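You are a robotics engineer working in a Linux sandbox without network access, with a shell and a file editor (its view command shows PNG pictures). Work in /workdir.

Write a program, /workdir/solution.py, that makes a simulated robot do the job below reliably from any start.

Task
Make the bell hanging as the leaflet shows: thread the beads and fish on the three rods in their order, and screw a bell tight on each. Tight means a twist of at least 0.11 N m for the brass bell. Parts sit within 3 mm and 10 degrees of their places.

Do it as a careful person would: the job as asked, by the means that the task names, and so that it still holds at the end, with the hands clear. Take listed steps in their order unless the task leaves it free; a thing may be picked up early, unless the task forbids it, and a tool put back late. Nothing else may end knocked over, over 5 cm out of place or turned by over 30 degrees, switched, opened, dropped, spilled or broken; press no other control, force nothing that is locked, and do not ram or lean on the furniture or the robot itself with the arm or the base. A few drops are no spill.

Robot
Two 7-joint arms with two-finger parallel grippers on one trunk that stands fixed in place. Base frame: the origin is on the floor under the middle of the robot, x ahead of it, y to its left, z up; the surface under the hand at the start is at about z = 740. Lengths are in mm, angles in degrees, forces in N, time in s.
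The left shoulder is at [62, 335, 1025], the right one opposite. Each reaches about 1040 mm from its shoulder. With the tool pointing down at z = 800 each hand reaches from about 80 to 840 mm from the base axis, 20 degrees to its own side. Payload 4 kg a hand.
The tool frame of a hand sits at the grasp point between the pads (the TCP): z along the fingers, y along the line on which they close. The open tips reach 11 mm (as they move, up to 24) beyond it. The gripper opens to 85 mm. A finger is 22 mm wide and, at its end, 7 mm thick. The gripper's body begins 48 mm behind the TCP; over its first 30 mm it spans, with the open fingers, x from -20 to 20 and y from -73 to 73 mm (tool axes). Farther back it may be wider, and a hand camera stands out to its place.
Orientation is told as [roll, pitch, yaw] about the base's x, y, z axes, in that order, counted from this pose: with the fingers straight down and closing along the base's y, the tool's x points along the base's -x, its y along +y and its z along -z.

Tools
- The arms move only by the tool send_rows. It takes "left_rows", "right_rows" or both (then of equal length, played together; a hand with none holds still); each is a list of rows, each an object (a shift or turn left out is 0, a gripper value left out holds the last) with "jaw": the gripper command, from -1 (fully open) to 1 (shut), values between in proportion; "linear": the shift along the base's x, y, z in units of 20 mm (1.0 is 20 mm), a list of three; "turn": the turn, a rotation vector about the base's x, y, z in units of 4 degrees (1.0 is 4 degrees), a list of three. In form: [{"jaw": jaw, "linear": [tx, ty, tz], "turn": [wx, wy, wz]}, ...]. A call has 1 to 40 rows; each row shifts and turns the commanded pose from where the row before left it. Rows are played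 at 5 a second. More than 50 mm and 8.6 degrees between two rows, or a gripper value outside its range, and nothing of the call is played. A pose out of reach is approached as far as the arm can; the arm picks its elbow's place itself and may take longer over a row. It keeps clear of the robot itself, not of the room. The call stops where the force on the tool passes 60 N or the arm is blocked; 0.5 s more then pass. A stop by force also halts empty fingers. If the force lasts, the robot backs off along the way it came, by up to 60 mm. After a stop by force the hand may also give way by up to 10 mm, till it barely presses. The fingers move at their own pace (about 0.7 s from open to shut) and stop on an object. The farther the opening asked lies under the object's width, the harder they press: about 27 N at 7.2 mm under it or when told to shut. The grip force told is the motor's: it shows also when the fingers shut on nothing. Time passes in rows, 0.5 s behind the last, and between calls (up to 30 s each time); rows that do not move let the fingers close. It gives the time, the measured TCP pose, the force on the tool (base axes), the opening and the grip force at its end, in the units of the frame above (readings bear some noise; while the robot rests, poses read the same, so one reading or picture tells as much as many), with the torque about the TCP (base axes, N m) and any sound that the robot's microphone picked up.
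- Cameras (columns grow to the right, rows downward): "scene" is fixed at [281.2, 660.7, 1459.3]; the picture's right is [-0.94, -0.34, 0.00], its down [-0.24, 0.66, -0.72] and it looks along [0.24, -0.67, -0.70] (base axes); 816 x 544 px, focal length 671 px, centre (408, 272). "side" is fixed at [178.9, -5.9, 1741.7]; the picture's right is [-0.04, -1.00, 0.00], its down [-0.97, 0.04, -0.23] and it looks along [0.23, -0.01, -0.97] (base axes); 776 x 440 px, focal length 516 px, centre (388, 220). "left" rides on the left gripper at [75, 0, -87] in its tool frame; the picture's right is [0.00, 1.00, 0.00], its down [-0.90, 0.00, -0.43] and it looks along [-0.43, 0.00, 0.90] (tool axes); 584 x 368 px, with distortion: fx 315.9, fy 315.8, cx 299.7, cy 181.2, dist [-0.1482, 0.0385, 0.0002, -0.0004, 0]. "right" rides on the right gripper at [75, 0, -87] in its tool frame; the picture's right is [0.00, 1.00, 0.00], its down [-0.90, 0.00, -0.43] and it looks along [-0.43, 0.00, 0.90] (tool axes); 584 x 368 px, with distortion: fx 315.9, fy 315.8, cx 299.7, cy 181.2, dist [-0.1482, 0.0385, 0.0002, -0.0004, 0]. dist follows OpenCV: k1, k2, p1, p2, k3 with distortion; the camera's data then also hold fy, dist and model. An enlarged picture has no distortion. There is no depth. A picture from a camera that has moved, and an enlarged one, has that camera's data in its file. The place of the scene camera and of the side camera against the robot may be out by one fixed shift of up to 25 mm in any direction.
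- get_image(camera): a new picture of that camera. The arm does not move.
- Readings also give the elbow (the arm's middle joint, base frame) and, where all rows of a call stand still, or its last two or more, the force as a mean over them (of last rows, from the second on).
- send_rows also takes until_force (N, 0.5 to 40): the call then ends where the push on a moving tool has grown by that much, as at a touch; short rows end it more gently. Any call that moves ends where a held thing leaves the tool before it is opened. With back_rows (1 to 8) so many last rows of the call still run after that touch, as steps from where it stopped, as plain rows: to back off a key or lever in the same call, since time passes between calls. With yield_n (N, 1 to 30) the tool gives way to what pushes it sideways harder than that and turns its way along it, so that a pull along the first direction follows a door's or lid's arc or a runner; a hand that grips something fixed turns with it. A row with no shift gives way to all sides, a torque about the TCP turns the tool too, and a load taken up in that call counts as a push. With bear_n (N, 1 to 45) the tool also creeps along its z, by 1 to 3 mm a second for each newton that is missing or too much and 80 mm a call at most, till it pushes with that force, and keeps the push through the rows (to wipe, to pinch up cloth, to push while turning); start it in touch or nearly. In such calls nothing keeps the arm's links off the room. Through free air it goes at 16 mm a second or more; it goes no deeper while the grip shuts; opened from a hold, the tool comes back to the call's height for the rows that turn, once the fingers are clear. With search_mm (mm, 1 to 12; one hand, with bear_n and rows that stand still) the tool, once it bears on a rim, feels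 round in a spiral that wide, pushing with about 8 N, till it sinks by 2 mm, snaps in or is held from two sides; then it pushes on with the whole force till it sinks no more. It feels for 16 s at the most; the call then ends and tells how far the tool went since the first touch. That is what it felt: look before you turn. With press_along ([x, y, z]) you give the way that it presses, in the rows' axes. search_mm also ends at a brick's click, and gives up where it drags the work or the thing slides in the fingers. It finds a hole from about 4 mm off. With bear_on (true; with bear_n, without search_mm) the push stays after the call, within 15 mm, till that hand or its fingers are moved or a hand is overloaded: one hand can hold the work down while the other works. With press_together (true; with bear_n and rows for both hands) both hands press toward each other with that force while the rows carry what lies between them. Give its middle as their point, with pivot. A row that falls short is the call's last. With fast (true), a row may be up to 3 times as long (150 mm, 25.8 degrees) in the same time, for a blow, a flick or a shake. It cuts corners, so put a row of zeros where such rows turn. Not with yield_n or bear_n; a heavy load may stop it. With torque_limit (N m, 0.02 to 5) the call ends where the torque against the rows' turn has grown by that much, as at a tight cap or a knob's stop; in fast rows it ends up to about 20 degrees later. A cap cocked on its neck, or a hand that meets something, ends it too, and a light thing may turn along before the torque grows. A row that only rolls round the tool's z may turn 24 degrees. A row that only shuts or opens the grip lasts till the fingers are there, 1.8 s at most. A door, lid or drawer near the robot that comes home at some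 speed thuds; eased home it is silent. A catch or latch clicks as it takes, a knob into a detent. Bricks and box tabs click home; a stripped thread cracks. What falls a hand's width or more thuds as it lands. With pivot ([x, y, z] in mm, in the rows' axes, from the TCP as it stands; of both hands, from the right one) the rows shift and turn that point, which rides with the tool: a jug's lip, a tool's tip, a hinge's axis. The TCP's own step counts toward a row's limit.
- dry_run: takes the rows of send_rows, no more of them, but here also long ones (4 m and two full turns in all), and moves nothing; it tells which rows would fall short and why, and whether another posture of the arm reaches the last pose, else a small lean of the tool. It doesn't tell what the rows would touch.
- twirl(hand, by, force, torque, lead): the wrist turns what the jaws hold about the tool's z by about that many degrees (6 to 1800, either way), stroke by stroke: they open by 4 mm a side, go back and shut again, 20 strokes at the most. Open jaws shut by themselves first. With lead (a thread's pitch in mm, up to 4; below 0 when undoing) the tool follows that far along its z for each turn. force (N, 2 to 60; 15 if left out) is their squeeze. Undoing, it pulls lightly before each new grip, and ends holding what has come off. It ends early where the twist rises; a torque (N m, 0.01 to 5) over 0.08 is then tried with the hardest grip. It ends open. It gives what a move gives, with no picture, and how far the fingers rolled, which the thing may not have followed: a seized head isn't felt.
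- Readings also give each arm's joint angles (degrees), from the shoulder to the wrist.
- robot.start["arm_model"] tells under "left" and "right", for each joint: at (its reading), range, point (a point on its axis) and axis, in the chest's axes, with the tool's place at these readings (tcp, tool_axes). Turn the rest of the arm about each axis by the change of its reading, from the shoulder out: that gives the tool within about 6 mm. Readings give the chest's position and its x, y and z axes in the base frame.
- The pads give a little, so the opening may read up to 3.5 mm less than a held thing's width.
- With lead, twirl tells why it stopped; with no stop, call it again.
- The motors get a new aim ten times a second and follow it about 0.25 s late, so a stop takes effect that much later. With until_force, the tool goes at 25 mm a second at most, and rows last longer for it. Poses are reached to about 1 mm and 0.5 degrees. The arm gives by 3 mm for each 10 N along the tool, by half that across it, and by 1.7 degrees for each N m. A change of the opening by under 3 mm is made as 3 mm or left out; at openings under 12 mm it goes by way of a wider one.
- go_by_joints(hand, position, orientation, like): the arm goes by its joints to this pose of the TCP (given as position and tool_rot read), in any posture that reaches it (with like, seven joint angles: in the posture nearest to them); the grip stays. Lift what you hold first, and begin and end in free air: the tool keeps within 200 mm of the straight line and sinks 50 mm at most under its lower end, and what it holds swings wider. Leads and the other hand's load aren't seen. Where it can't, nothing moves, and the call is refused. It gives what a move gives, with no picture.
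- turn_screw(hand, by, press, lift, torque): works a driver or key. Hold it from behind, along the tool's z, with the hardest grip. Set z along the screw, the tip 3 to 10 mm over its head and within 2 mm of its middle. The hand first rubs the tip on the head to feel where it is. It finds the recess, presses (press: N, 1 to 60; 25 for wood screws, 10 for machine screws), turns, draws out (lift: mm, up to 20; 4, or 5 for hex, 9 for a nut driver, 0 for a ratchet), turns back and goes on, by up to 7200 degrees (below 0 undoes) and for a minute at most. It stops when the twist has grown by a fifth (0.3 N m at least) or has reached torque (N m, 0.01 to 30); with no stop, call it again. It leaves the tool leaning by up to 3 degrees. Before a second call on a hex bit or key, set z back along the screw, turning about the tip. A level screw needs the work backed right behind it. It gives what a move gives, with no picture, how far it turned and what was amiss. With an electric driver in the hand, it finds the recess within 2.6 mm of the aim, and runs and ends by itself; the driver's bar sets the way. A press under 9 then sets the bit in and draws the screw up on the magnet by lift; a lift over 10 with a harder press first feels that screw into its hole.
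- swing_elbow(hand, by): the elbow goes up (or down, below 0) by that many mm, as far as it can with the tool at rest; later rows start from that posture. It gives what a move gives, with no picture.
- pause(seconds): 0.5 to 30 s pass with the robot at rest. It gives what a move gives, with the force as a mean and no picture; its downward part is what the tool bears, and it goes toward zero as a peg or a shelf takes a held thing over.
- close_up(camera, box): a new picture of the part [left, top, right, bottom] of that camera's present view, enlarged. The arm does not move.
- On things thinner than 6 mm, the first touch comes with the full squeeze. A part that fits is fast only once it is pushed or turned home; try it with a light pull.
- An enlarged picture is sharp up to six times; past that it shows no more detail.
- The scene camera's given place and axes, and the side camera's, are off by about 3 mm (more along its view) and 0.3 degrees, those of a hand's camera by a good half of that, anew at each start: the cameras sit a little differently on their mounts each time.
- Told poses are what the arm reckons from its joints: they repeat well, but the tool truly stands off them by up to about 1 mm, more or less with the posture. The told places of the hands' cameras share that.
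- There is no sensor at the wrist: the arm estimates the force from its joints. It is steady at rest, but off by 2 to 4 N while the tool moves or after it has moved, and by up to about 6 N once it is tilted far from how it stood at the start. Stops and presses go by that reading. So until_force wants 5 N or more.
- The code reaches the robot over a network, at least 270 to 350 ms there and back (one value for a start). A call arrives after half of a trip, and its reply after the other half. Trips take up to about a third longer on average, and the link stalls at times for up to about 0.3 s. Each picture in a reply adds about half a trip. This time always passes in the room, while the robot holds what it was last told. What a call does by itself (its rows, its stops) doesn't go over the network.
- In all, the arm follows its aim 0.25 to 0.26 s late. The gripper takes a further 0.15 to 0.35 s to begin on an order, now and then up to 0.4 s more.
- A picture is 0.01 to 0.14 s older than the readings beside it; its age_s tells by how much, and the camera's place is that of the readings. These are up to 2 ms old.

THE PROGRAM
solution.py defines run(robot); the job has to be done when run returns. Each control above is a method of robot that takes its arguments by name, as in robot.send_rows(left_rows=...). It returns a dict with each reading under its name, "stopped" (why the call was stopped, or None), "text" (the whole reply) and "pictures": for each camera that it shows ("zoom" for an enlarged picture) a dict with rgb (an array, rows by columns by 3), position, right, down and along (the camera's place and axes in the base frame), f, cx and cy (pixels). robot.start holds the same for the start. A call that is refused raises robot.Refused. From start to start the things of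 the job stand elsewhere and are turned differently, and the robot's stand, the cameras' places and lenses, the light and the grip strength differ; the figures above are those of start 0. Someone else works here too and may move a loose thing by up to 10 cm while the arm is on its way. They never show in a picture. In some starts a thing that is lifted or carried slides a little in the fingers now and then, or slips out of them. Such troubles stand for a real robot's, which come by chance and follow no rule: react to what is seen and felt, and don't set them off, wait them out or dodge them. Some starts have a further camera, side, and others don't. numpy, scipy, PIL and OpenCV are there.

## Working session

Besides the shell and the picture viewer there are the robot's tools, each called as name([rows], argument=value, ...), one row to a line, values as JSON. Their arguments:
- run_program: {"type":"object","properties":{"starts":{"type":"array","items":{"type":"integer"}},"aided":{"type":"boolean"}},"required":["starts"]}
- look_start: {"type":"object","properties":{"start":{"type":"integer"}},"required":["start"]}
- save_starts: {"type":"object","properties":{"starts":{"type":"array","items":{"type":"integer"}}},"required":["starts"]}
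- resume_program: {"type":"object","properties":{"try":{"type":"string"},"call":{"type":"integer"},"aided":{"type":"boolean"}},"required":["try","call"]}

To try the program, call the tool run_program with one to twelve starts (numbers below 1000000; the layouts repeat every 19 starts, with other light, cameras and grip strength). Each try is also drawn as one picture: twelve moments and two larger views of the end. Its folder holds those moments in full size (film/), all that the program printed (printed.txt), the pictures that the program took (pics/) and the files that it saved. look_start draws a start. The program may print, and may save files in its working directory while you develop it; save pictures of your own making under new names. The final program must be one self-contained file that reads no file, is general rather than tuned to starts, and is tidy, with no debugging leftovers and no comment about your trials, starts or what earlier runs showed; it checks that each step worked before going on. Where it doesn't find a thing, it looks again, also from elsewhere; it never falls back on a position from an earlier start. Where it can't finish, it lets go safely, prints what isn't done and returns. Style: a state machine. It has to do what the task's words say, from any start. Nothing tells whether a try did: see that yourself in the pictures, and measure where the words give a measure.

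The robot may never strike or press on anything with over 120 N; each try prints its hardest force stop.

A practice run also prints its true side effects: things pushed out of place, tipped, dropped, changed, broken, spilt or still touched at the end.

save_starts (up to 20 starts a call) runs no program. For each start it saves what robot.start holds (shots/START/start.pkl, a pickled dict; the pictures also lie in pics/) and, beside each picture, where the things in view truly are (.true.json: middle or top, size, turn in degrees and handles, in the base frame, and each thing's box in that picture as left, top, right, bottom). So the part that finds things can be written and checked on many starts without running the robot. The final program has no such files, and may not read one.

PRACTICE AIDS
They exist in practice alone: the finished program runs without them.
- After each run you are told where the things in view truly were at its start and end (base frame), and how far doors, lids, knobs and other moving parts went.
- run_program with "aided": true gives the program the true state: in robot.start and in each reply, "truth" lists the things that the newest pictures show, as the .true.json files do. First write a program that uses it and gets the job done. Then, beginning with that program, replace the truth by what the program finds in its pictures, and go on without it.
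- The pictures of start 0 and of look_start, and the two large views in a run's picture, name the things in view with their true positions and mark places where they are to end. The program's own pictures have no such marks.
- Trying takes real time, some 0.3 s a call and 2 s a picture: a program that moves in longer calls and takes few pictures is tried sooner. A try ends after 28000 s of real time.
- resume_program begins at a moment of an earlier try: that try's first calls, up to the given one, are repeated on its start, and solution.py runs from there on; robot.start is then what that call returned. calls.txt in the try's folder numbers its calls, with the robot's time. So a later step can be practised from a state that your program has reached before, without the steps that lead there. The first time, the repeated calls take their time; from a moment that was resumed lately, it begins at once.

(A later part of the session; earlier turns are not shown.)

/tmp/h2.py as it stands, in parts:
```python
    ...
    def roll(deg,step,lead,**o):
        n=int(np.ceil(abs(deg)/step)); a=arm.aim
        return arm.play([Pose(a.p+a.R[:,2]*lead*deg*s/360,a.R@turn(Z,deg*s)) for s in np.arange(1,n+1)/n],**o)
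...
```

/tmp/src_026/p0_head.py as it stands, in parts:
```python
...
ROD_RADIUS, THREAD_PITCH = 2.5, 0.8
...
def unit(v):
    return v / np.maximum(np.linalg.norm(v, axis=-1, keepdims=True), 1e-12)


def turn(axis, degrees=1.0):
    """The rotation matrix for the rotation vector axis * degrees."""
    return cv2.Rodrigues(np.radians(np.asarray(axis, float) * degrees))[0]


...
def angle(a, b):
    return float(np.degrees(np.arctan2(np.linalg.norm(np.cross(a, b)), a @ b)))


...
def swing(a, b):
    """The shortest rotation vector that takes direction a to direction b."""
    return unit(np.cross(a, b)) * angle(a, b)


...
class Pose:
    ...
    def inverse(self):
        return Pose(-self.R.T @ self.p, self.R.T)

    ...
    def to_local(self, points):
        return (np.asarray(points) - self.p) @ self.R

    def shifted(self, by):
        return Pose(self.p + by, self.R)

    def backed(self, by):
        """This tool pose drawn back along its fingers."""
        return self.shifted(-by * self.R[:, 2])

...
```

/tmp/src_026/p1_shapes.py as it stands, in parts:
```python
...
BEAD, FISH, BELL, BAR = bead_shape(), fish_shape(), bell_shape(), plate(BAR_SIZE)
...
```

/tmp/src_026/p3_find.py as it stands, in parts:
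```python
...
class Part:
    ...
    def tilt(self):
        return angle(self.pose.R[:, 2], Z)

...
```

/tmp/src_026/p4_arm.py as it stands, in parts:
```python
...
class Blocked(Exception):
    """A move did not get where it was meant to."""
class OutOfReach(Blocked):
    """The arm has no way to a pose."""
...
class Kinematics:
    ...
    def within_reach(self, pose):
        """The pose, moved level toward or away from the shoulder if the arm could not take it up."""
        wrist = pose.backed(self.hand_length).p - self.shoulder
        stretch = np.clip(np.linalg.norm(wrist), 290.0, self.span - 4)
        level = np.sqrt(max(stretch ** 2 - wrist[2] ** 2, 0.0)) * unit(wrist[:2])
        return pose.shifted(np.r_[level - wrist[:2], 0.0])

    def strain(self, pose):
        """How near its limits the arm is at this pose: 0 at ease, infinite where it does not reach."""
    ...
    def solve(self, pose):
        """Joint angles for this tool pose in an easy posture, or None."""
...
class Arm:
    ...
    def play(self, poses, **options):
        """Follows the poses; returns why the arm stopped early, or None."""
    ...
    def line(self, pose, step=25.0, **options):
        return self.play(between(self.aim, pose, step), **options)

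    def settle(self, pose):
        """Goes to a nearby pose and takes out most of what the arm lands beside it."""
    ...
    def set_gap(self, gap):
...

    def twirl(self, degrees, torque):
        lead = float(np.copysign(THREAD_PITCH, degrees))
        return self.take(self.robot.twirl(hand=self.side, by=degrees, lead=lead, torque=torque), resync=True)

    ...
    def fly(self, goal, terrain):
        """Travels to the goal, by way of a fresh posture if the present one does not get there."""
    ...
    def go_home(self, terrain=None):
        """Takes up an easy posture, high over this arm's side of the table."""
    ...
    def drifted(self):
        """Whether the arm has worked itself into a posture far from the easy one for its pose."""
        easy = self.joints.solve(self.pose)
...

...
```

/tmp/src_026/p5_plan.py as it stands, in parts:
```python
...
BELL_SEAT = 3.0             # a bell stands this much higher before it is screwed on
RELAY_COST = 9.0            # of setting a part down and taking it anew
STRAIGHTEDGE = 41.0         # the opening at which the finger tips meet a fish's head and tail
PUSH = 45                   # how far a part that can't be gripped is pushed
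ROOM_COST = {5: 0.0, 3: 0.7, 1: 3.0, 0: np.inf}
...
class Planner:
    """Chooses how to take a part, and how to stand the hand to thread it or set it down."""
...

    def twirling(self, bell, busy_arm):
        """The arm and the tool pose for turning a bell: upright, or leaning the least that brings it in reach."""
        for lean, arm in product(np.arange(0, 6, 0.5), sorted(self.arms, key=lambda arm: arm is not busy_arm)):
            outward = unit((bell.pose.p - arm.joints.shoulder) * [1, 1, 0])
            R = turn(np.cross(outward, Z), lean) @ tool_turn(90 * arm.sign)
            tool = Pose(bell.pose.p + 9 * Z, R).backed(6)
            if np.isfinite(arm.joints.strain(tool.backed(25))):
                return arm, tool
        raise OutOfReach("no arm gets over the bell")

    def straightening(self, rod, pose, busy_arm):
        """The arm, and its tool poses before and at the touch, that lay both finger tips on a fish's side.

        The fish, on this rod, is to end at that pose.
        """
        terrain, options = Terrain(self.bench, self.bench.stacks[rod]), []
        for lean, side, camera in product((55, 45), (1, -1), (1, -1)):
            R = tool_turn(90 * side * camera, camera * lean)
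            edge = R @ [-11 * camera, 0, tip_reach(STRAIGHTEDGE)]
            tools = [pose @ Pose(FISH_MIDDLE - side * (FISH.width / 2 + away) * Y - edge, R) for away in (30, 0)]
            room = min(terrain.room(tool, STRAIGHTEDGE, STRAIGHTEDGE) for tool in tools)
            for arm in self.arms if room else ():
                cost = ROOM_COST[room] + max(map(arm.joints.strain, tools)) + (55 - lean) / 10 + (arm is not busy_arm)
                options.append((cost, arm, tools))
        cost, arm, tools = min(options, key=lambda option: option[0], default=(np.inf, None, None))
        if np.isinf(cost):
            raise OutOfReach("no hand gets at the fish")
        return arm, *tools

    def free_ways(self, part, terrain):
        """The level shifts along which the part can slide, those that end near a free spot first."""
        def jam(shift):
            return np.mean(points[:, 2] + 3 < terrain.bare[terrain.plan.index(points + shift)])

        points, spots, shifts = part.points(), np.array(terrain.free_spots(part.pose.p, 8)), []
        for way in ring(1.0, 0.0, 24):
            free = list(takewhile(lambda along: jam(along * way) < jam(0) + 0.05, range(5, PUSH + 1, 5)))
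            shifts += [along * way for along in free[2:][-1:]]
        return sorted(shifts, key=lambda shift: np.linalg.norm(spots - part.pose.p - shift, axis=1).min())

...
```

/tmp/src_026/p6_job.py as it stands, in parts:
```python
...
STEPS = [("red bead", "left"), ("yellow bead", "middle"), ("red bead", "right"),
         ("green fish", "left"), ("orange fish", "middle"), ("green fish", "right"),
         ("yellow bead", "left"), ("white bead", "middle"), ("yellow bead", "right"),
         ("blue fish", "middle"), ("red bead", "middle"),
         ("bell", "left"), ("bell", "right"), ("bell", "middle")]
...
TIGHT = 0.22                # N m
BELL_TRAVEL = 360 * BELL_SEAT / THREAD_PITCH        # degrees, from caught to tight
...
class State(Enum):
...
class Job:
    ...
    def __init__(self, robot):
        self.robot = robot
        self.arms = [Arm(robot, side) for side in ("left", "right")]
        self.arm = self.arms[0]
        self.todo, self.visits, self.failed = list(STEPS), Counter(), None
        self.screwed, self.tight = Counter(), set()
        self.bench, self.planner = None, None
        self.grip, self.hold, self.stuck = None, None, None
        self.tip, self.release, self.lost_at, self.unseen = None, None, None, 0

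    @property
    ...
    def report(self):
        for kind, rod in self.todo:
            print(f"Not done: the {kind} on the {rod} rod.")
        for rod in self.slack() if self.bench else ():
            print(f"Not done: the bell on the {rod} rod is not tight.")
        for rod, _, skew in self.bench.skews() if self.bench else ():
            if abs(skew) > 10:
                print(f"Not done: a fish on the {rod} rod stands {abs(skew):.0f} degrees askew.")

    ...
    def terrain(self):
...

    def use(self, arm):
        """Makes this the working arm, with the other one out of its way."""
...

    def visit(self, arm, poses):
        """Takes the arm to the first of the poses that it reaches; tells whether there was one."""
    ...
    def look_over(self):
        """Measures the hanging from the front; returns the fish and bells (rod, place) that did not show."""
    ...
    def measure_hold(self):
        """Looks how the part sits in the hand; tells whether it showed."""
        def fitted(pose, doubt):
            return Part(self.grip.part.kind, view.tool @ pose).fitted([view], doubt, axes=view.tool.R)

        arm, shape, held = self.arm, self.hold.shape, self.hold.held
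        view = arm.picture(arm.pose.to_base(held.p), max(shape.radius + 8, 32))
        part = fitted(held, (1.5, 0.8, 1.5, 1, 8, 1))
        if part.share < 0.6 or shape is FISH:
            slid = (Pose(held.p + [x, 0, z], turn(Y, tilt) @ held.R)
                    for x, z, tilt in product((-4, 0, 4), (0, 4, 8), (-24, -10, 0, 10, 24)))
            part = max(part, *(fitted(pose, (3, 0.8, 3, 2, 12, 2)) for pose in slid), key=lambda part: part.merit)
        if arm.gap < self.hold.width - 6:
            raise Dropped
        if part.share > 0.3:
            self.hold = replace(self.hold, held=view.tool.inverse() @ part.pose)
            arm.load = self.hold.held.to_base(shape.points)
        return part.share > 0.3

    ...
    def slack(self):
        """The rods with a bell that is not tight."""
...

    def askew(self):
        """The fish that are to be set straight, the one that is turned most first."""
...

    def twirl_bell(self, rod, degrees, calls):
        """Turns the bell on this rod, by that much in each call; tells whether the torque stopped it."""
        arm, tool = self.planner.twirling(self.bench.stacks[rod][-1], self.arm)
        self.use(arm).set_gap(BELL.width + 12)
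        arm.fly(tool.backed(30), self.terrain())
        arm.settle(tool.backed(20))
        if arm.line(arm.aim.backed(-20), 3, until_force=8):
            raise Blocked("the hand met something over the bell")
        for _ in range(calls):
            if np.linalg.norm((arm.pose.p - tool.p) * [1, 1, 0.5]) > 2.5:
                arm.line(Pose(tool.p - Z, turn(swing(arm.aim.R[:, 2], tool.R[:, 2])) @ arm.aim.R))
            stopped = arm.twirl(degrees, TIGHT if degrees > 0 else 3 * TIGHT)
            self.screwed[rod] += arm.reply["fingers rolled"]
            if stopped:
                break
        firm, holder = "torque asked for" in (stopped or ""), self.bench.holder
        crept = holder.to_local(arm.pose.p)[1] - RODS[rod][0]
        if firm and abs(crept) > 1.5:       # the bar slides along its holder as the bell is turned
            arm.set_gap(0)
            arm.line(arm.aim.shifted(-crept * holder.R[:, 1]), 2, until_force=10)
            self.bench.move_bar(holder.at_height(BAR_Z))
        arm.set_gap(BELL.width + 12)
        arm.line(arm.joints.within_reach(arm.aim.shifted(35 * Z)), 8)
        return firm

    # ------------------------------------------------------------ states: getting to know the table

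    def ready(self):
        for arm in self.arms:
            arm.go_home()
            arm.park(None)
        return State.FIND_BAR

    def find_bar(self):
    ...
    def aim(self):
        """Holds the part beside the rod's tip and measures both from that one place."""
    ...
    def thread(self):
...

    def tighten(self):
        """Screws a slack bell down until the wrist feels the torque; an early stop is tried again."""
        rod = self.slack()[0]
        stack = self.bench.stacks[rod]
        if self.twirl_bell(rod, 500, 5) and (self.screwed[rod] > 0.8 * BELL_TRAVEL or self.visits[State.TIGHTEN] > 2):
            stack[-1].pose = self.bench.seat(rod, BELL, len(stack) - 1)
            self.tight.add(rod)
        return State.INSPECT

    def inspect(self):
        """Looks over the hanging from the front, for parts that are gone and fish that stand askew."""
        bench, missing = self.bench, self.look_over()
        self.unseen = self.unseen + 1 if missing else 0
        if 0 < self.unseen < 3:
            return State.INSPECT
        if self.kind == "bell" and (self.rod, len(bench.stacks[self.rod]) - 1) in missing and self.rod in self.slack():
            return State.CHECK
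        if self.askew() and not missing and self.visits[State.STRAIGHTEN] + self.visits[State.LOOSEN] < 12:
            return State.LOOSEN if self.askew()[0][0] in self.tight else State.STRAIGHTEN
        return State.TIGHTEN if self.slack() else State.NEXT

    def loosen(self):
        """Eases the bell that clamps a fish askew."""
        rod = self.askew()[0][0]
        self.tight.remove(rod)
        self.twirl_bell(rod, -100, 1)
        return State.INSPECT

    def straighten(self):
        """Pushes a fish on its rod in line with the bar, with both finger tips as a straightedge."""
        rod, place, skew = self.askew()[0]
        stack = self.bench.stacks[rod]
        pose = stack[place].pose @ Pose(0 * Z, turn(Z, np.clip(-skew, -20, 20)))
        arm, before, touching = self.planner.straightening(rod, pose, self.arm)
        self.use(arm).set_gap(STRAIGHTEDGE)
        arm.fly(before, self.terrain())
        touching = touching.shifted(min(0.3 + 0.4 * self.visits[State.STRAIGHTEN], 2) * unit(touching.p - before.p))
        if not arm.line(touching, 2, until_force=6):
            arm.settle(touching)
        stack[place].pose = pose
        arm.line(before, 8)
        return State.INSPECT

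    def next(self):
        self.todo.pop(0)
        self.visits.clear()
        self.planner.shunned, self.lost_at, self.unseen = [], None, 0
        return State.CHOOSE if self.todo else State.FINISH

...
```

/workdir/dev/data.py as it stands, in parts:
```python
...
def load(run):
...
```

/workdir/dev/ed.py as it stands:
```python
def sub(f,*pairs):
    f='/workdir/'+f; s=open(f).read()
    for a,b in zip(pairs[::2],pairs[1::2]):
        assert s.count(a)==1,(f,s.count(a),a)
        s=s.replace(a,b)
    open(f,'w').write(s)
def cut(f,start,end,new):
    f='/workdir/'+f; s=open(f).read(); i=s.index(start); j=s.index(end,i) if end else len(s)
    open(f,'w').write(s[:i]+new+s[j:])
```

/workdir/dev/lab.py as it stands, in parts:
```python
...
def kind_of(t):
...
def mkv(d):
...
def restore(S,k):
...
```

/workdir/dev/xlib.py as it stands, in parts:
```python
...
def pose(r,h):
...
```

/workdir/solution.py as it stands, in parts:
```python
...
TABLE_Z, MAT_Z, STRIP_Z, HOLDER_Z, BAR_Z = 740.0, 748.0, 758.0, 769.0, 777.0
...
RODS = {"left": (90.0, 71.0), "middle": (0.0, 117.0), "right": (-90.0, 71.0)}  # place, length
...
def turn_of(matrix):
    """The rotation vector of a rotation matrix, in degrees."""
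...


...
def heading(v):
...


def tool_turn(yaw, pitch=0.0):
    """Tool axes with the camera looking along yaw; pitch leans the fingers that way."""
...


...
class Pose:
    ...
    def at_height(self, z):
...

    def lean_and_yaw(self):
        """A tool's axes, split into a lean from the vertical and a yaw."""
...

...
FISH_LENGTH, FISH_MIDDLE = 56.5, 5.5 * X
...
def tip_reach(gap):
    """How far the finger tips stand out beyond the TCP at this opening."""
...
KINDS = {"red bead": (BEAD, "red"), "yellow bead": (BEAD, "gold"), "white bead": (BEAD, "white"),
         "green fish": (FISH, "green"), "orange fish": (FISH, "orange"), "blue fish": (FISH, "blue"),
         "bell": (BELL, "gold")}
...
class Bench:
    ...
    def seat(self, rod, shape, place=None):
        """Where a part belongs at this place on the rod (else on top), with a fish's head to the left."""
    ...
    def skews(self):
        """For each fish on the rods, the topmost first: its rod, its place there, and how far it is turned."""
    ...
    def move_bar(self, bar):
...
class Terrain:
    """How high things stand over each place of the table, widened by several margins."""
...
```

View /workdir/view/a.png

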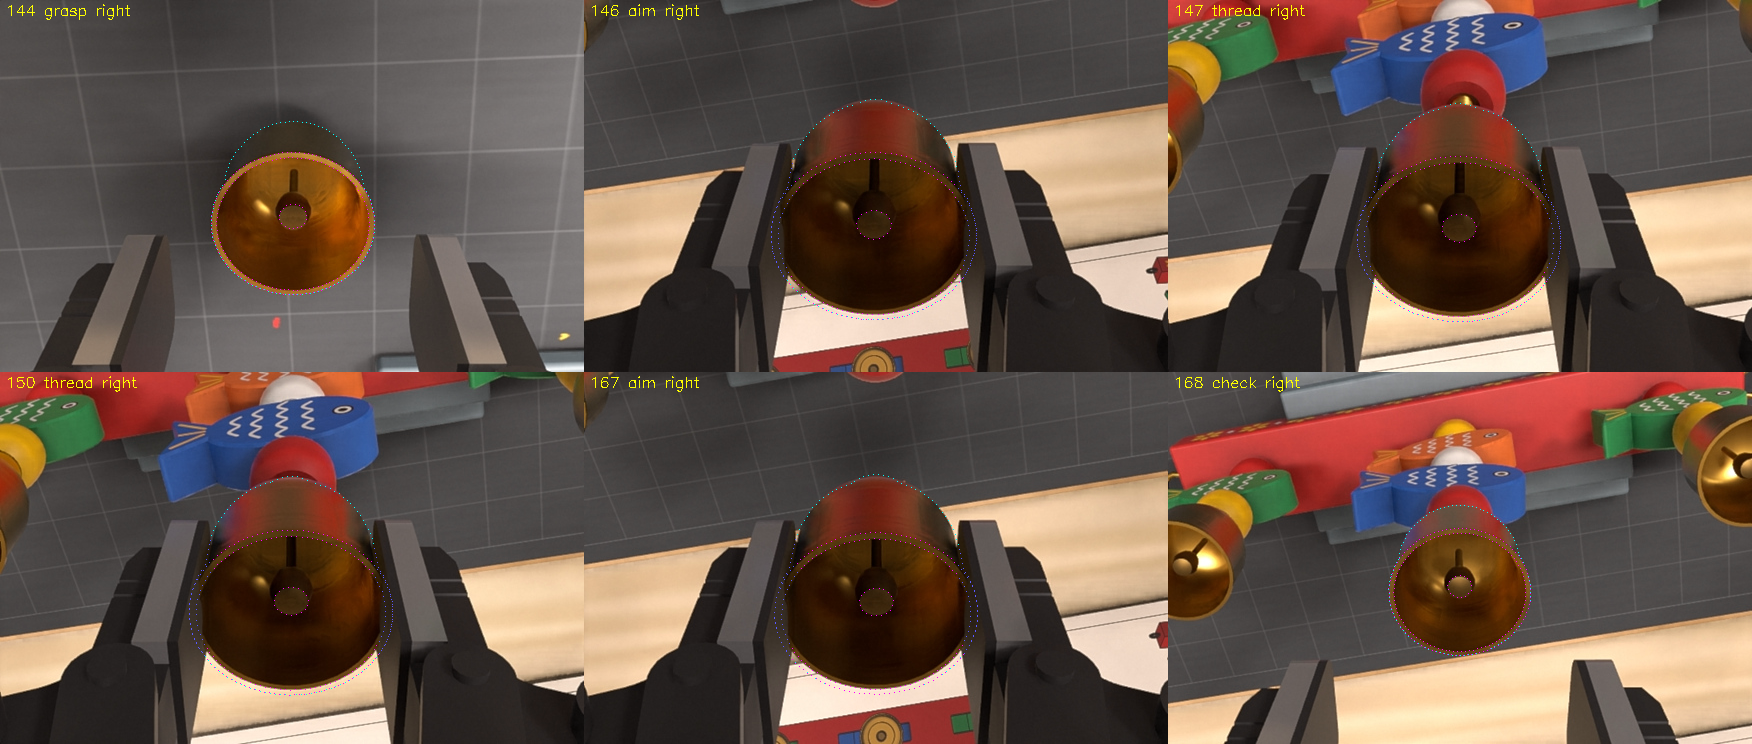

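```bash
cd /workdir && cat > /tmp/t53.py <<'P'
exec(open('/workdir/dev/lab.py').read())
def strategies(view,kind,held):
    def fitted(pose,doubt): return Part(kind,view.tool@pose).fitted([view],doubt,axes=view.tool.R)
    a=fitted(held,(1.5,0.8,1.5,1,8,1))
    t0=time.time()
    slid=(Pose(held.p+[x,0,z],turn(Y,t)@held.R) for x,z,t in product((-4,0,4),(0,4,8),(-24,-10,0,10,24)))
    b=max(a,*(fitted(p,(3,0.8,3,2,12,2)) for p in slid),key=lambda p:p.merit)
    return a,b,time.time()-t0
for r in sorted(glob.glob('/workdir/runs/'+sys.argv[1])):
    L=load(r)
    for i,d in enumerate(L):
        if d['tag'] in('aim','set_down') and d['fits'] and d['held'] and (d['kind']=='bell' or len(sys.argv)>2 and 'bead' in d['kind']):
            v=mkv(d); a,b,t=strategies(v,d['kind'],Pose(*d['held'][:2]))
            T=[x for x in d['truth'] or [] if kind_of(x)==d['kind']]
            tr=min((np.array(x['centre']) for x in T),key=lambda c:np.linalg.norm(c-a.pose.p),default=None)
            dd=np.linalg.norm(a.pose.p-b.pose.p)
            if dd>0.5 or angle(a.pose.R[:,2],b.pose.R[:,2])>2:
                print(r[-8:],i,d['kind'],f"sh {a.share:.2f}->{b.share:.2f} d",(b.pose.p-a.pose.p)@v.tool.R,f"tilt {a.tilt():.0f}->{b.tilt():.0f}",'' if tr is None else f"err {(a.pose.p-tr)@v.tool.R} -> {(b.pose.p-tr)@v.tool.R}",f"{t:.1f}s",flush=True)
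            else: print('.',end='',flush=True)
P
(python /tmp/t53.py '02[06]_*' > /tmp/o1.txt &  python /tmp/t53.py '024_start9*' beads > /tmp/o2.txt; wait); cat /tmp/o1.txt; echo; cat /tmp/o2.txt
```

```text
._start85 122 bell sh 0.69->0.72 d [0.14 0.01 0.12] tilt 3->1 err [-0.23 -0.08 -0.55] -> [-0.09 -0.07 -0.43] 1.0s
_start85 140 bell sh 0.84->0.84 d [-1.11  0.03  1.21] tilt 1->1 err [-0.44  0.16 -1.2 ] -> [-1.56  0.19  0.01] 0.8s
_start88 118 bell sh 0.76->0.76 d [-0.38 -0.04  0.35] tilt 1->1 err [ 0.15 -0.59 -1.18] -> [-0.23 -0.64 -0.83] 1.1s
.._start89 102 bell sh 0.78->0.78 d [ 0.4  -0.02 -0.58] tilt 1->1 err [ 0.18  0.06 -0.84] -> [ 0.58  0.04 -1.42] 1.0s
._start89 129 bell sh 0.72->0.73 d [ 0.35 -0.07 -0.52] tilt 1->2 err [ 0.9  -0.39 -1.29] -> [ 1.25 -0.47 -1.81] 1.0s
_start91 116 bell sh 0.83->0.84 d [-0.43  0.02  0.38] tilt 0->0 err [ 0.39  0.68 -1.29] -> [-0.05  0.7  -0.91] 1.0s
_start91 129 bell sh 0.79->0.79 d [-0.42 -0.01  0.39] tilt 1->1 err [ 0.88 -0.44 -1.39] -> [ 0.46 -0.45 -1.  ] 1.1s
...................start302 128 bell sh 0.84->0.86 d [-0.06 -0.03  1.72] tilt 72->69  1.0s
....start304 108 bell sh 0.74->0.77 d [ 0.17  0.05 -0.53] tilt 3->6  1.2s
....start306 138 bell sh 0.73->0.52 d [ 0.92  0.14 -1.59] tilt 67->58  0.9s
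start306 146 bell sh 0.66->0.82 d [-1.16 -0.05  2.48] tilt 1->0  1.0s
start306 149 bell sh 0.66->0.81 d [-1.36 -0.04  2.72] tilt 0->1  0.9s
start306 152 bell sh 0.66->0.81 d [-1.36 -0.06  2.71] tilt 1->1  1.0s
start306 155 bell sh 0.68->0.83 d [-1.33 -0.03  2.67] tilt 0->1  1.0s
start306 158 bell sh 0.67->0.83 d [-1.38 -0.04  2.72] tilt 0->1  0.9s
start306 161 bell sh 0.68->0.82 d [-1.35 -0.04  2.7 ] tilt 0->1  0.8s
start306 164 bell sh 0.66->0.82 d [-1.13 -0.03  2.47] tilt 1->1  1.0s
start306 167 bell sh 0.68->0.83 d [-1.37 -0.03  2.71] tilt 0->1  1.0s
..start307 150 bell sh 0.77->0.56 d [ 0.4  -0.03 -0.96] tilt 73->68  0.8s
.
._start97 33 red bead sh 0.82->0.82 d [-0.45  0.    0.69] tilt 1->1 err [ 0.49 -0.61 -0.47] -> [ 0.04 -0.61  0.23] 0.6s
_start97 40 yellow bead sh 0.82->0.83 d [-0.5  -0.01  0.77] tilt 1->1 err [ 0.55 -0.66 -0.53] -> [ 0.05 -0.67  0.24] 0.7s
_start97 47 red bead sh 0.85->0.86 d [-0.3   0.02  0.46] tilt 0->0 err [ 0.74 -0.4  -0.42] -> [ 0.44 -0.38  0.04] 0.7s
_start97 59 red bead sh 0.92->0.92 d [-0.57  0.01  0.86] tilt 81->81 err [-0.26 -0.11 -1.07] -> [-0.83 -0.1  -0.21] 0.3s
_start97 64 red bead sh 0.84->0.85 d [-0.34  0.    0.47] tilt 86->86 err [ 0.21 -0.14 -0.59] -> [-0.13 -0.14 -0.12] 0.6s
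._start97 188 yellow bead sh 0.85->0.85 d [ 0.29 -0.01 -0.42] tilt 1->1 err [-0.98  0.07  0.22] -> [-0.69  0.06 -0.21] 0.7s
._start97 207 yellow bead sh 0.45->0.80 d [ 0.65 -0.05 -1.72] tilt 7->1 err [0.02 0.03 1.55] -> [ 0.67 -0.02 -0.18] 0.6s
....._start97 232 white bead sh 0.79->0.81 d [-0.39  0.    0.63] tilt 1->1 err [ 0.46  0.54 -0.7 ] -> [ 0.07  0.54 -0.07] 0.7s
._start97 246 bell sh 0.73->0.54 d [ 0.99 -0.19 -1.87] tilt 67->60 err [-0.17 -0.37  1.03] -> [ 0.81 -0.57 -0.84] 0.8s
...._start97 365 bell sh 0.73->0.84 d [-0.87 -0.02  2.18] tilt 1->0 err [ 1.55  0.51 -3.55] -> [ 0.68  0.48 -1.38] 1.1s
_start97 367 bell sh 0.67->0.82 d [-1.24 -0.01  2.53] tilt 0->1 err [ 2.76 -0.4  -3.44] -> [ 1.52 -0.42 -0.92] 0.9s
_start97 370 bell sh 0.68->0.84 d [-1.47 -0.03  2.75] tilt 0->0 err [ 2.26  0.16 -3.67] -> [ 0.79  0.14 -0.93] 0.9s
_start97 372 bell sh 0.68->0.84 d [-1.44 -0.03  2.71] tilt 0->0 err [ 2.26  0.18 -3.97] -> [ 0.82  0.14 -1.26] 1.0s
_start97 377 bell sh 0.67->0.83 d [-1.44 -0.02  2.71] tilt 0->0 err [ 2.78  0.02 -2.87] -> [ 1.34 -0.   -0.16] 1.0s
_start97 378 bell sh 0.67->0.83 d [-1.35 -0.04  2.63] tilt 0->1 err [ 2.82  0.04 -3.91] -> [ 1.47  0.01 -1.27] 0.9s
...._start97 408 bell sh 0.19->0.48 d [-3.72 -0.95 -1.25] tilt 8->38 err [-14.37   0.07  13.67] -> [-18.08  -0.88  12.42] 1.0s
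_start97 409 bell sh 0.44->0.47 d [ 1.13 -0.32 -1.12] tilt 33->33 err [-22.35  -0.03  10.1 ] -> [-21.22  -0.35   8.97] 0.9s
._start97 415 bell sh 0.25->0.34 d [ 2.46 -0.43  3.34] tilt 89->118 err [ -3.59  -4.75 -15.03] -> [ -1.13  -5.17 -11.69] 1.0s
.._start97 431 bell sh 0.75->0.85 d [-1.17  0.01  2.14] tilt 14->14 err [ 1.56 -0.16 -1.84] -> [ 0.39 -0.15  0.3 ] 0.8s
_start98 25 red bead sh 0.87->0.87 d [-0.28  0.02  0.44] tilt 1->1 err [ 0.32 -0.86 -0.36] -> [ 0.04 -0.84  0.08] 0.7s
..._start98 55 red bead sh 0.87->0.89 d [-0.48  0.    0.72] tilt 1->1 err [ 0.14 -0.09  0.33] -> [-0.34 -0.09  1.06] 0.6s
..._start98 309 red bead sh 0.90->0.94 d [-1.26 -0.17  1.51] tilt 2->1 err [ 1.12  0.74 -2.39] -> [-0.14  0.58 -0.89] 0.6s
...._start98 345 bell sh 0.68->0.72 d [ 0.52 -0.05 -0.94] tilt 1->4 err [ 0.18  0.2  -0.11] -> [ 0.69  0.16 -1.06] 1.0s
_start98 353 bell sh 0.81->0.81 d [-0.71 -0.01  0.81] tilt 2->1 err [ 0.11 -0.23 -0.68] -> [-0.6  -0.24  0.13] 0.8s
_start98 354 bell sh 0.81->0.81 d [-1.22 -0.02  1.3 ] tilt 2->1 err [ 0.77 -0.23 -1.37] -> [-0.45 -0.25 -0.06] 0.8s
...._start98 383 bell sh 0.18->0.47 d [-5.38  0.66 -0.6 ] tilt 2->38 err [-12.24  -0.51  14.88] -> [-17.62   0.14  14.29] 0.9s
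._start98 393 bell sh 0.70->0.72 d [ 0.64 -0.04 -0.79] tilt 1->3 err [ 0.21  0.57 -0.69] -> [ 0.85  0.53 -1.48] 1.0s
......_start98 420 bell sh 0.83->0.83 d [-0.43 -0.02  0.38] tilt 0->0 err [ 1.32 -1.17 -0.5 ] -> [ 0.9  -1.2  -0.12] 0.9s
_start99 25 red bead sh 0.83->0.83 d [-0.38 -0.02  0.52] tilt 1->2 err [-0.62  0.01  0.79] -> [-1.   -0.01  1.31] 0.6s
_start99 33 red bead sh 0.86->0.87 d [-0.43 -0.    0.66] tilt 1->1 err [ 0.75 -0.21 -0.92] -> [ 0.33 -0.21 -0.26] 0.7s
_start99 40 yellow bead sh 0.78->0.80 d [-0.54 -0.03  0.76] tilt 1->2 err [-0.07  0.1   0.11] -> [-0.6   0.07  0.87] 0.5s
..._start99 140 yellow bead sh 0.81->0.83 d [-0.62  0.04  0.94] tilt 0->1 err [ 0.53  0.25 -0.7 ] -> [-0.09  0.28  0.24] 0.5s
_start99 147 white bead sh 0.74->0.75 d [ 0.32  0.03 -0.43] tilt 0->1 err [-1.17  0.21  0.81] -> [-0.84  0.23  0.38] 0.5s
.._start99 266 bell sh 0.87->0.87 d [-0.42  0.03  0.37] tilt 1->0 err [ 1.18 -0.03 -0.38] -> [ 0.76 -0.   -0.01] 0.9s
._start99 323 bell sh 0.68->0.68 d [-0.56  0.05  0.51] tilt 0->1 err [ 0.55 -0.23 -0.14] -> [-0.01 -0.18  0.36] 0.9s
._start99 384 bell sh 0.76->0.76 d [-2.46  0.16  2.71] tilt 1->1 err [ 1.26  0.79 -2.21] -> [-1.2   0.95  0.5 ] 0.8s
_start99 387 bell sh 0.76->0.74 d [-2.52  0.15  2.76] tilt 0->1 err [ 1.79 -0.39 -2.  ] -> [-0.74 -0.24  0.76] 0.8s
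```

```bash
cd /workdir && python - <<'P'
s=open('/tmp/t53.py').read()
s=s.replace("""    slid=(Pose(held.p+[x,0,z],turn(Y,t)@held.R) for x,z,t in product((-4,0,4),(0,4,8),(-24,-10,0,10,24)))
    b=max(a,*(fitted(p,(3,0.8,3,2,12,2)) for p in slid),key=lambda p:p.merit)
""","""    ray=unit(held.p-view.tool.to_local(view.camera.p))
    b=max((fitted(held.shifted(k*ray),(1.5,0.8,1.5,1,8,1)) for k in (0,2,4,-2)),key=lambda p:p.merit*p.share)
""").replace("dd>0.5","dd>0.9")
open('/tmp/t54.py','w').write(s)
P
(python /tmp/t54.py '02[06]_*' > /tmp/o1.txt &  python /tmp/t54.py '024_start9*' beads > /tmp/o2.txt; wait); cat /tmp/o1.txt; echo; cat /tmp/o2.txt
```

```text
.._start85 140 bell sh 0.84->0.84 d [-1.02  0.02  1.1 ] tilt 1->1 err [-0.44  0.16 -1.2 ] -> [-1.46  0.19 -0.1 ] 0.1s
...........................start302 128 bell sh 0.84->0.85 d [-0.1  -0.01  1.7 ] tilt 72->70  0.1s
..........start306 146 bell sh 0.66->0.82 d [-1.07 -0.05  2.4 ] tilt 1->0  0.1s
start306 149 bell sh 0.66->0.81 d [-1.33 -0.04  2.69] tilt 0->1  0.1s
start306 152 bell sh 0.66->0.81 d [-1.35 -0.06  2.69] tilt 1->1  0.1s
start306 155 bell sh 0.68->0.83 d [-1.32 -0.03  2.66] tilt 0->1  0.1s
start306 158 bell sh 0.67->0.83 d [-1.35 -0.04  2.69] tilt 0->1  0.1s
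start306 161 bell sh 0.68->0.83 d [-1.31 -0.04  2.66] tilt 0->1  0.1s
start306 164 bell sh 0.66->0.82 d [-1.26 -0.03  2.6 ] tilt 1->1  0.1s
start306 167 bell sh 0.68->0.83 d [-1.25 -0.02  2.59] tilt 0->1  0.1s
....
.._start97 40 yellow bead sh 0.82->0.83 d [-0.75 -0.    1.17] tilt 1->1 err [ 0.55 -0.66 -0.53] -> [-0.2  -0.66  0.64] 0.0s
......_start97 207 yellow bead sh 0.45->0.45 d [-0.73  0.01  1.1 ] tilt 7->5 err [0.02 0.03 1.55] -> [-0.71  0.04  2.65] 0.0s
......._start97 246 bell sh 0.73->0.75 d [ 0.55 -0.15 -1.12] tilt 67->66 err [-0.17 -0.37  1.03] -> [ 0.38 -0.53 -0.1 ] 0.0s
...._start97 365 bell sh 0.73->0.84 d [-1.41 -0.04  2.67] tilt 1->1 err [ 1.55  0.51 -3.55] -> [ 0.14  0.46 -0.88] 0.1s
_start97 367 bell sh 0.67->0.83 d [-1.1 -0.   2.4] tilt 0->1 err [ 2.76 -0.4  -3.44] -> [ 1.66 -0.41 -1.05] 0.1s
_start97 370 bell sh 0.68->0.84 d [-1.42 -0.03  2.69] tilt 0->0 err [ 2.26  0.16 -3.67] -> [ 0.84  0.13 -0.98] 0.1s
_start97 372 bell sh 0.68->0.84 d [-1.37 -0.04  2.65] tilt 0->0 err [ 2.26  0.18 -3.97] -> [ 0.89  0.14 -1.32] 0.1s
_start97 377 bell sh 0.67->0.83 d [-1.38 -0.02  2.66] tilt 0->1 err [ 2.78  0.02 -2.87] -> [ 1.4  -0.   -0.21] 0.1s
_start97 378 bell sh 0.67->0.83 d [-1.44 -0.04  2.71] tilt 0->1 err [ 2.82  0.04 -3.91] -> [ 1.38  0.01 -1.19] 0.1s
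...._start97 408 bell sh 0.19->0.19 d [ 1.33  0.09 -1.37] tilt 8->6 err [-14.37   0.07  13.67] -> [-13.03   0.16  12.3 ] 0.1s
_start97 409 bell sh 0.44->0.46 d [ 1.38  0.18 -1.41] tilt 33->33 err [-22.35  -0.03  10.1 ] -> [-20.98   0.15   8.68] 0.1s
._start97 415 bell sh 0.25->0.27 d [ 0.77 -0.34 -1.35] tilt 89->89 err [ -3.59  -4.75 -15.03] -> [ -2.83  -5.09 -16.38] 0.1s
..........._start98 309 red bead sh 0.90->0.94 d [-1.38 -0.14  1.67] tilt 2->1 err [ 1.12  0.74 -2.39] -> [-0.26  0.6  -0.72] 0.0s
....._start98 353 bell sh 0.81->0.83 d [ 1.75  0.07 -1.85] tilt 2->2 err [ 0.11 -0.23 -0.68] -> [ 1.86 -0.16 -2.53] 0.1s
_start98 354 bell sh 0.81->0.82 d [ 1.1   0.05 -1.19] tilt 2->2 err [ 0.77 -0.23 -1.37] -> [ 1.87 -0.18 -2.56] 0.1s
...._start98 383 bell sh 0.18->0.19 d [ 1.22  0.15 -1.36] tilt 2->0 err [-12.24  -0.51  14.88] -> [-11.02  -0.37  13.53] 0.1s
......................._start99 384 bell sh 0.76->0.76 d [-2.38  0.15  2.62] tilt 1->1 err [ 1.26  0.79 -2.21] -> [-1.13  0.94  0.41] 0.1s
_start99 387 bell sh 0.76->0.78 d [ 0.56  0.15 -0.95] tilt 0->1 err [ 1.79 -0.39 -2.  ] -> [ 2.34 -0.24 -2.95] 0.1s
```

```bash
cd /workdir && python - <<'P'
exec(open('dev/ed.py').read())
sub('src/p6_job.py',
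'''        part = fitted(held, (1.5, 0.8, 1.5, 1, 8, 1))
        if part.share < 0.6 or shape is FISH:
''',
'''        ray = unit(held.p - arm.mount.p)
        part = max((fitted(held.shifted(deeper * ray), (1.5, 0.8, 1.5, 1, 8, 1)) for deeper in (0, 2, 4)),
                   key=lambda part: part.merit * part.share)
        if part.share < 0.6 or shape is FISH:
''')
cut('src/p6_job.py','    def twirl_bell(self, rod, degrees, calls):','    # ------------------------------------------------------------ states: getting to know the table',
'''    def reach_for_bell(self, rod):
        """Brings the open fingers down round the bell on this rod; returns the tool pose there."""
        arm, tool = self.planner.twirling(self.bench.stacks[rod][-1], self.arm)
        self.use(arm).set_gap(BELL.width + 12)
        if arm.drifted():
            arm.go_home(self.terrain())
        arm.fly(tool.backed(30), self.terrain())
        arm.settle(tool.backed(20))
        if arm.line(arm.aim.backed(-20), 3, until_force=8):
            raise Blocked("the hand met something over the bell")
        return tool

    def centre_on(self, tool):
        """Brings the hand back onto the axis of this pose, however it is rolled and has followed the thread."""
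        arm = self.arm
        along = np.clip(tool.to_local(arm.pose.p)[2], 0, BELL_SEAT)
        centred = Pose(tool.backed(-along).p, turn(swing(arm.aim.R[:, 2], tool.R[:, 2])) @ arm.aim.R)
        if np.linalg.norm(arm.pose.p - centred.p) > 1.0:
            arm.settle(centred)

    def leave_bell(self):
        arm = self.arm
        arm.set_gap(BELL.width + 12)
        arm.line(arm.joints.within_reach(arm.aim.shifted(35 * Z)), 8)

''')
cut('src/p6_job.py','    def tighten(self):','    def inspect(self):',
'''    def run_down(self):
        """Spins a slack bell down its thread in free strokes, till it has less than a turn to go."""
        rod = self.slack()[0]
        arm, self.spindle = self.arm, self.reach_for_bell(rod)
        while self.screwed[rod] + STROKE < BELL_TRAVEL - 100:
            arm.set_gap(0)
            if abs(arm.gap - BELL.width) > 4:
                raise Blocked("the bell is not between the fingers")
            self.screwed[rod] += STROKE
            arm.roll(STROKE, THREAD_PITCH, torque_limit=3 * TIGHT)
            arm.set_gap(BELL.width + 8)
            arm.roll((self.spindle.inverse() @ arm.aim))
            self.centre_on(self.spindle)
        return State.TIGHTEN

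    def tighten(self):
        pass

''')
P
grep -n "def cut" -A8 dev/ed.py
```

```text
7:def cut(f,start,end,new):
8-    f='/workdir/'+f; s=open(f).read(); i=s.index(start); j=s.index(end,i) if end else len(s)
9-    open(f,'w').write(s[:i]+new+s[j:])
```

```bash
cd /workdir && python - <<'P'
exec(open('dev/ed.py').read())
cut('src/p6_job.py','    def run_down(self):','    def inspect(self):',
'''    def tighten(self):
        """Screws a slack bell down until the wrist feels the torque; an early stop is tried again."""
        rod = self.slack()[0]
        stack, tool = self.bench.stacks[rod], self.reach_for_bell(rod)
        self.run_down(rod, tool)
        if self.twirl_tight(rod, tool):
            self.centre_bar(rod)
            if self.screwed[rod] > 0.9 * BELL_TRAVEL or self.visits[State.TIGHTEN] > 2:
                stack[-1].pose = self.bench.seat(rod, BELL, len(stack) - 1)
                self.tight.add(rod)
        self.leave_bell()
        return State.INSPECT

''')
sub('src/p6_job.py',
'''    def leave_bell(self):
''',
'''    def run_down(self, rod, tool):
        """Spins the bell down its thread in free strokes from this pose, till it is nearly seated."""
        arm, stopped = self.arm, None
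        while not stopped and self.screwed[rod] + STROKE < 0.9 * BELL_TRAVEL:
            arm.set_gap(0)
            if abs(arm.gap - BELL.width) > 4:
                raise Blocked("the bell is not between the fingers")
            stopped = arm.roll(STROKE, THREAD_PITCH, torque_limit=3 * TIGHT)
            rolled = turn_of(tool.R.T @ arm.aim.R)[2]
            self.screwed[rod] += rolled
            arm.set_gap(BELL.width + 10)
            arm.roll(-rolled)
            self.centre_on(tool)

    def twirl_tight(self, rod, tool):
        """Turns the bell on till the twist rises; tells whether it rose to the torque asked for."""
        for _ in range(6):
            stopped = self.arm.twirl(400, TIGHT)
            self.screwed[rod] += self.arm.reply["fingers rolled"]
            if stopped:
                return "torque asked for" in stopped
            self.centre_on(tool)
        return False

    def centre_bar(self, rod):
        """Slides the bar back by the tight bell between the fingers, if it has crept along its holder."""
        arm, holder = self.arm, self.bench.holder
        crept = holder.to_local(arm.pose.p)[1] - RODS[rod][0]
        if abs(crept) > 1.5:
            arm.set_gap(0)
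            arm.line(arm.aim.shifted(-crept * holder.R[:, 1]), 2, until_force=10)
            self.bench.move_bar(holder.at_height(BAR_Z))

    def leave_bell(self):
''',
'''        self.twirl_bell(rod, -100, 1)
        return State.INSPECT
''',
'''        self.reach_for_bell(rod)
        self.arm.twirl(-100, 3 * TIGHT)
        self.leave_bell()
        return State.INSPECT
''')
cut('src/p6_job.py','    def straighten(self):','    def next(self):',
'''    def straighten(self):
        """Pushes a fish on its rod toward the line of the bar, a little farther with each visit."""
        rod, place, skew = self.askew()[0]
        stack, way = self.bench.stacks[rod], -np.sign(skew)
        by = min(abs(skew) + min(self.visits[State.STRAIGHTEN] - 1, 3), 20)
        pose = stack[place].pose @ Pose(0 * Z, turn(Z, way * by))
        arm, before, touching = self.planner.straightening(rod, pose, way, self.arm)
        self.use(arm).set_gap(STRADDLE)
        arm.fly(before, self.terrain())
        if not arm.line(touching, 2, until_force=6):
            arm.settle(touching)
        stack[place].pose = pose
        arm.line(before, 8)
        return State.INSPECT

''')
cut('src/p5_plan.py','    def twirling(self, bell, busy_arm):','    def free_ways(self, part, terrain):',
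'''    def twirling(self, bell, busy_arm):
        """The arm and the tool pose from which a stroke turns a bell: upright, or leaning the least it can."""
        for lean, arm in product(np.arange(0, 6, 0.5), sorted(self.arms, key=lambda arm: arm is not busy_arm)):
            outward = unit((bell.pose.p - arm.joints.shoulder) * [1, 1, 0])
            R = turn(np.cross(outward, Z), lean) @ tool_turn(heading(-outward) + STROKE / 2)
            tool = Pose(bell.pose.p + 9 * Z, R).backed(6)
            if np.isfinite(arm.joints.strain(tool.backed(25))):
                return arm, tool
        raise OutOfReach("no arm gets over the bell")

    def straightening(self, rod, pose, way, busy_arm):
        """The arm, and its tool poses before and at the touch, that turn a fish on the rod that way to that pose.

        One finger pushes on the end that stands out. The other stays clear: a push on the rod would tip the bar.
        """
        terrain, options = Terrain(self.bench, self.bench.stacks[rod]), []
        for lean, side, camera in product((55, 45), (1, -1), (1, -1)):
            R = tool_turn(90 * side * camera, camera * lean)
            end = way * side * (STRADDLE / 2 + 7) * X
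            corner = end + R @ [-11 * camera, 0, tip_reach(STRADDLE)]
            touch = pose @ Pose(FISH_MIDDLE + end - side * FISH.width / 2 * Y, turn(Z, 6 * way))
            tools = [touch @ Pose(-side * away * Y - corner, R) for away in (30, 0)]
            room = min(terrain.room(tool, STRADDLE, STRADDLE) for tool in tools)
            for arm in self.arms if room else ():
                cost = ROOM_COST[room] + max(map(arm.joints.strain, tools)) + (55 - lean) / 10 + (arm is not busy_arm)
                options.append((cost, arm, tools))
        cost, arm, tools = min(options, key=lambda option: option[0], default=(np.inf, None, None))
        if np.isinf(cost):
            raise OutOfReach("no hand gets at the fish")
        return arm, *tools

''')
sub('src/p5_plan.py',
'''STRAIGHTEDGE = 41.0         # the opening at which the finger tips meet a fish's head and tail
''',
'''STRADDLE = 41.0             # the opening at which the finger tips meet a fish's head and tail
STROKE = 150.0              # degrees, in spinning a bell down
''')
sub('src/p4_arm.py',
'''    def twirl(self, degrees, torque):
''',
'''    def roll(self, degrees, pitch=0.0, **options):
        """Turns the hand about its z, following a thread of that pitch."""
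        rolls = np.linspace(0, degrees, int(abs(degrees) / (8 if pitch else 20)) + 2)[1:]
        return self.play([self.aim @ Pose(pitch * roll / 360 * Z, turn(Z, roll)) for roll in rolls], **options)

    def twirl(self, degrees, torque):
''')
# parts that did not show
sub('src/p6_job.py',
'''        self.tip, self.release, self.lost_at, self.unseen = None, None, None, 0
''',
'''        self.tip, self.release, self.lost_at = None, None, None
        self.missing, self.unseen = [], 0       # threaded parts that did not show, and in how many looks running
''',
'''        for rod in self.slack() if self.bench else ():
''',
'''        for rod, place in self.missing:
            print(f"Not done: part {place + 1} of the {rod} rod was not to be seen at its place.")
        for rod in self.slack() if self.bench else ():
''',
'''        bench, missing = self.bench, self.look_over()
        self.unseen = self.unseen + 1 if missing else 0
        if 0 < self.unseen < 3:
            return State.INSPECT
        if self.kind == "bell" and (self.rod, len(bench.stacks[self.rod]) - 1) in missing and self.rod in self.slack():
            return State.CHECK
        if self.askew() and not missing and self.visits[State.STRAIGHTEN] + self.visits[State.LOOSEN] < 12:
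''',
'''        self.missing = self.look_over()
        self.unseen = self.unseen + 1 if self.missing else 0
        if 0 < self.unseen < 3:
            return State.INSPECT
        newest = (self.rod, len(self.bench.stacks[self.rod]) - 1)
        if self.kind == "bell" and newest in self.missing and self.rod in self.slack():
            self.missing.remove(newest)
            return State.CHECK
        if self.askew() and not self.missing and self.visits[State.STRAIGHTEN] + self.visits[State.LOOSEN] < 12:
''')
P
dev/build.sh; awk 'length>120{print FILENAME": "FNR": "length}' solution.py; grep -n "STRAIGHTEDGE\|twirl_bell" -r src dev/*.py
cat > /tmp/t55.py <<'P'
exec(open('/workdir/dev/lab.py').read())
for r in sorted(glob.glob('/workdir/runs/026_*'))+['/workdir/runs/020_start96']:
    try: S=pickle.load(open(r+'/snaps.pkl','rb'))
    except Exception as e: print(r,e); continue
    k=int(r.split('start')[-1]); s=S[-1]; b,arms=restore(s,k); pl=Planner(b,arms)
    b.stacks={rod:[] for rod in RODS}
    for kind,rod in STEPS: b.stacks[rod].append(Part(kind,b.seat(rod,KINDS[kind][0])))
    b.loose=[]
    out=[]
    for rod in RODS:
        for busy in arms:
            a,t=pl.twirling(b.stacks[rod][-1],busy)
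            out.append(f"{rod[0]}{a.side[0]} lean{angle(t.R[:,2],-Z):.1f} q7 {a.joints.solve(t)[6]:.0f}..{a.joints.solve(t@Pose(0*Z,turn(Z,150)))[6]:.0f}")
    print(k,b.bar.p,' | '.join(out))
    out=[]
    for rod,place,_ in b.skews():
        for way in(1,-1):
            try: a,be,t=pl.straightening(rod,b.stacks[rod][place].pose,way,arms[0]); l,y=t.lean_and_yaw(); out.append(f"{rod[0]}{place}{way:+d}:{a.side[0]} {np.linalg.norm(l):.0f} y{y:.0f}")
            except OutOfReach: out.append(f"{rod[0]}{place}{way:+d}:NONE")
    print('   ',' | '.join(out))
P
python /tmp/t55.py
```

```text
['src/p0_head.py', 'src/p1_shapes.py', 'src/p2_vision.py', 'src/p3_find.py', 'src/p3b_bench.py', 'src/p4_arm.py', 'src/p5_plan.py', 'src/p6_job.py'] 2172 lines
dev/hook_drop.py:29:        s.use(arm).set_gap(STRAIGHTEDGE); arm.fly(before, s.terrain())
dev/hook_skew.py:11:        s.use(arm).set_gap(STRAIGHTEDGE); arm.fly(before, s.terrain()); F = arm.reading("ft_force")
300 [550.04  62.52 777.  ] ll lean0.0 q7 -89..61 | lr lean0.0 q7 69..-81 | ml lean0.0 q7 -87..63 | mr lean0.0 q7 66..-84 | rl lean0.0 q7 -87..63 | rr lean0.0 q7 62..-88
    l1+1:r 55 y6 | l1-1:r 55 y-6 | m3+1:l 55 y6 | m3-1:r 55 y-6 | m1+1:l 55 y6 | m1-1:r 55 y-6 | r1+1:l 55 y6 | r1-1:l 55 y-6
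301 [450.12   9.13 777.  ] ll lean0.0 q7 -91..59 | lr lean0.0 q7 61..-89 | ml lean0.0 q7 -89..61 | mr lean0.0 q7 61..-89 | rl lean0.0 q7 -89..61 | rr lean0.0 q7 59..-91
    l1+1:r 45 y6 | l1-1:r 45 y-6 | m3+1:l 45 y6 | m3-1:l 45 y-6 | m1+1:l 45 y6 | m1-1:l 45 y-6 | r1+1:l 45 y6 | r1-1:l 45 y-6
302 [449.52  61.63 777.  ] ll lean0.0 q7 -90..60 | lr lean0.0 q7 63..-87 | ml lean0.0 q7 -89..61 | mr lean0.0 q7 62..-88 | rl lean0.0 q7 -90..60 | rr lean0.0 q7 59..-91
    l1+1:r 45 y6 | l1-1:r 45 y-6 | m3+1:l 45 y6 | m3-1:r 45 y-6 | m1+1:l 45 y6 | m1-1:r 45 y-6 | r1+1:l 45 y6 | r1-1:l 45 y-6
303 [500.3  109.43 777.  ] ll lean0.0 q7 -89..61 | lr lean0.0 q7 69..-81 | ml lean0.0 q7 -88..62 | mr lean0.0 q7 65..-85 | rl lean0.0 q7 -90..60 | rr lean0.0 q7 61..-89
    l1+1:r 55 y6 | l1-1:r 55 y-6 | m3+1:r 55 y6 | m3-1:r 55 y-6 | m1+1:r 55 y6 | m1-1:r 55 y-6 | r1+1:l 55 y6 | r1-1:l 55 y-6
304 [498.01  10.85 777.  ] ll lean0.0 q7 -90..60 | lr lean0.0 q7 63..-87 | ml lean0.0 q7 -88..62 | mr lean0.0 q7 62..-88 | rl lean0.0 q7 -87..63 | rr lean0.0 q7 60..-90
    l1+1:r 55 y6 | l1-1:r 55 y-6 | m3+1:l 55 y6 | m3-1:l 55 y-6 | m1+1:l 55 y6 | m1-1:l 55 y-6 | r1+1:l 55 y6 | r1-1:l 55 y-6
305 [696.7   27.93 777.  ] ll lean0.0 q7 -82..68 | ll lean0.0 q7 -82..68 | ml lean2.5 q7 -79..71 | ml lean2.5 q7 -79..71 | rr lean0.0 q7 70..-80 | rr lean0.0 q7 70..-80
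    l1+1:l 55 y6 | l1-1:l 55 y-6 | m3+1:l 55 y6 | m3-1:l 55 y-6 | m1+1:l 55 y6 | m1-1:l 55 y-6 | r1+1:l 55 y6 | r1-1:l 55 y-6
306 [449.82  59.3  777.  ] ll lean0.0 q7 -90..60 | lr lean0.0 q7 63..-87 | ml lean0.0 q7 -89..61 | mr lean0.0 q7 62..-88 | rl lean0.0 q7 -90..60 | rr lean0.0 q7 59..-91
    l1+1:l 45 y-174 | l1-1:r 45 y-6 | m3+1:l 45 y6 | m3-1:r 45 y-6 | m1+1:l 45 y6 | m1-1:r 45 y-6 | r1+1:l 45 y6 | r1-1:l 45 y-6
307 [450.57  12.83 777.  ] ll lean0.0 q7 -91..59 | lr lean0.0 q7 61..-89 | ml lean0.0 q7 -89..61 | mr lean0.0 q7 61..-89 | rl lean0.0 q7 -89..61 | rr lean0.0 q7 59..-91
    l1+1:r 45 y6 | l1-1:r 45 y-6 | m3+1:l 45 y6 | m3-1:l 45 y-6 | m1+1:l 45 y6 | m1-1:l 45 y-6 | r1+1:l 45 y6 | r1-1:l 45 y-6
96 [699.35   7.16 777.  ] ll lean0.0 q7 -81..69 | ll lean0.0 q7 -81..69 | ml lean4.5 q7 -79..71 | ml lean4.5 q7 -79..71 | rr lean0.0 q7 69..-81 | rr lean0.0 q7 69..-81
    l1+1:l 55 y6 | l1-1:l 55 y-6 | m3+1:l 55 y6 | m3-1:l 55 y-6 | m1+1:l 55 y6 | m1-1:l 55 y-6 | r1+1:l 55 y6 | r1-1:l 55 y-6
```

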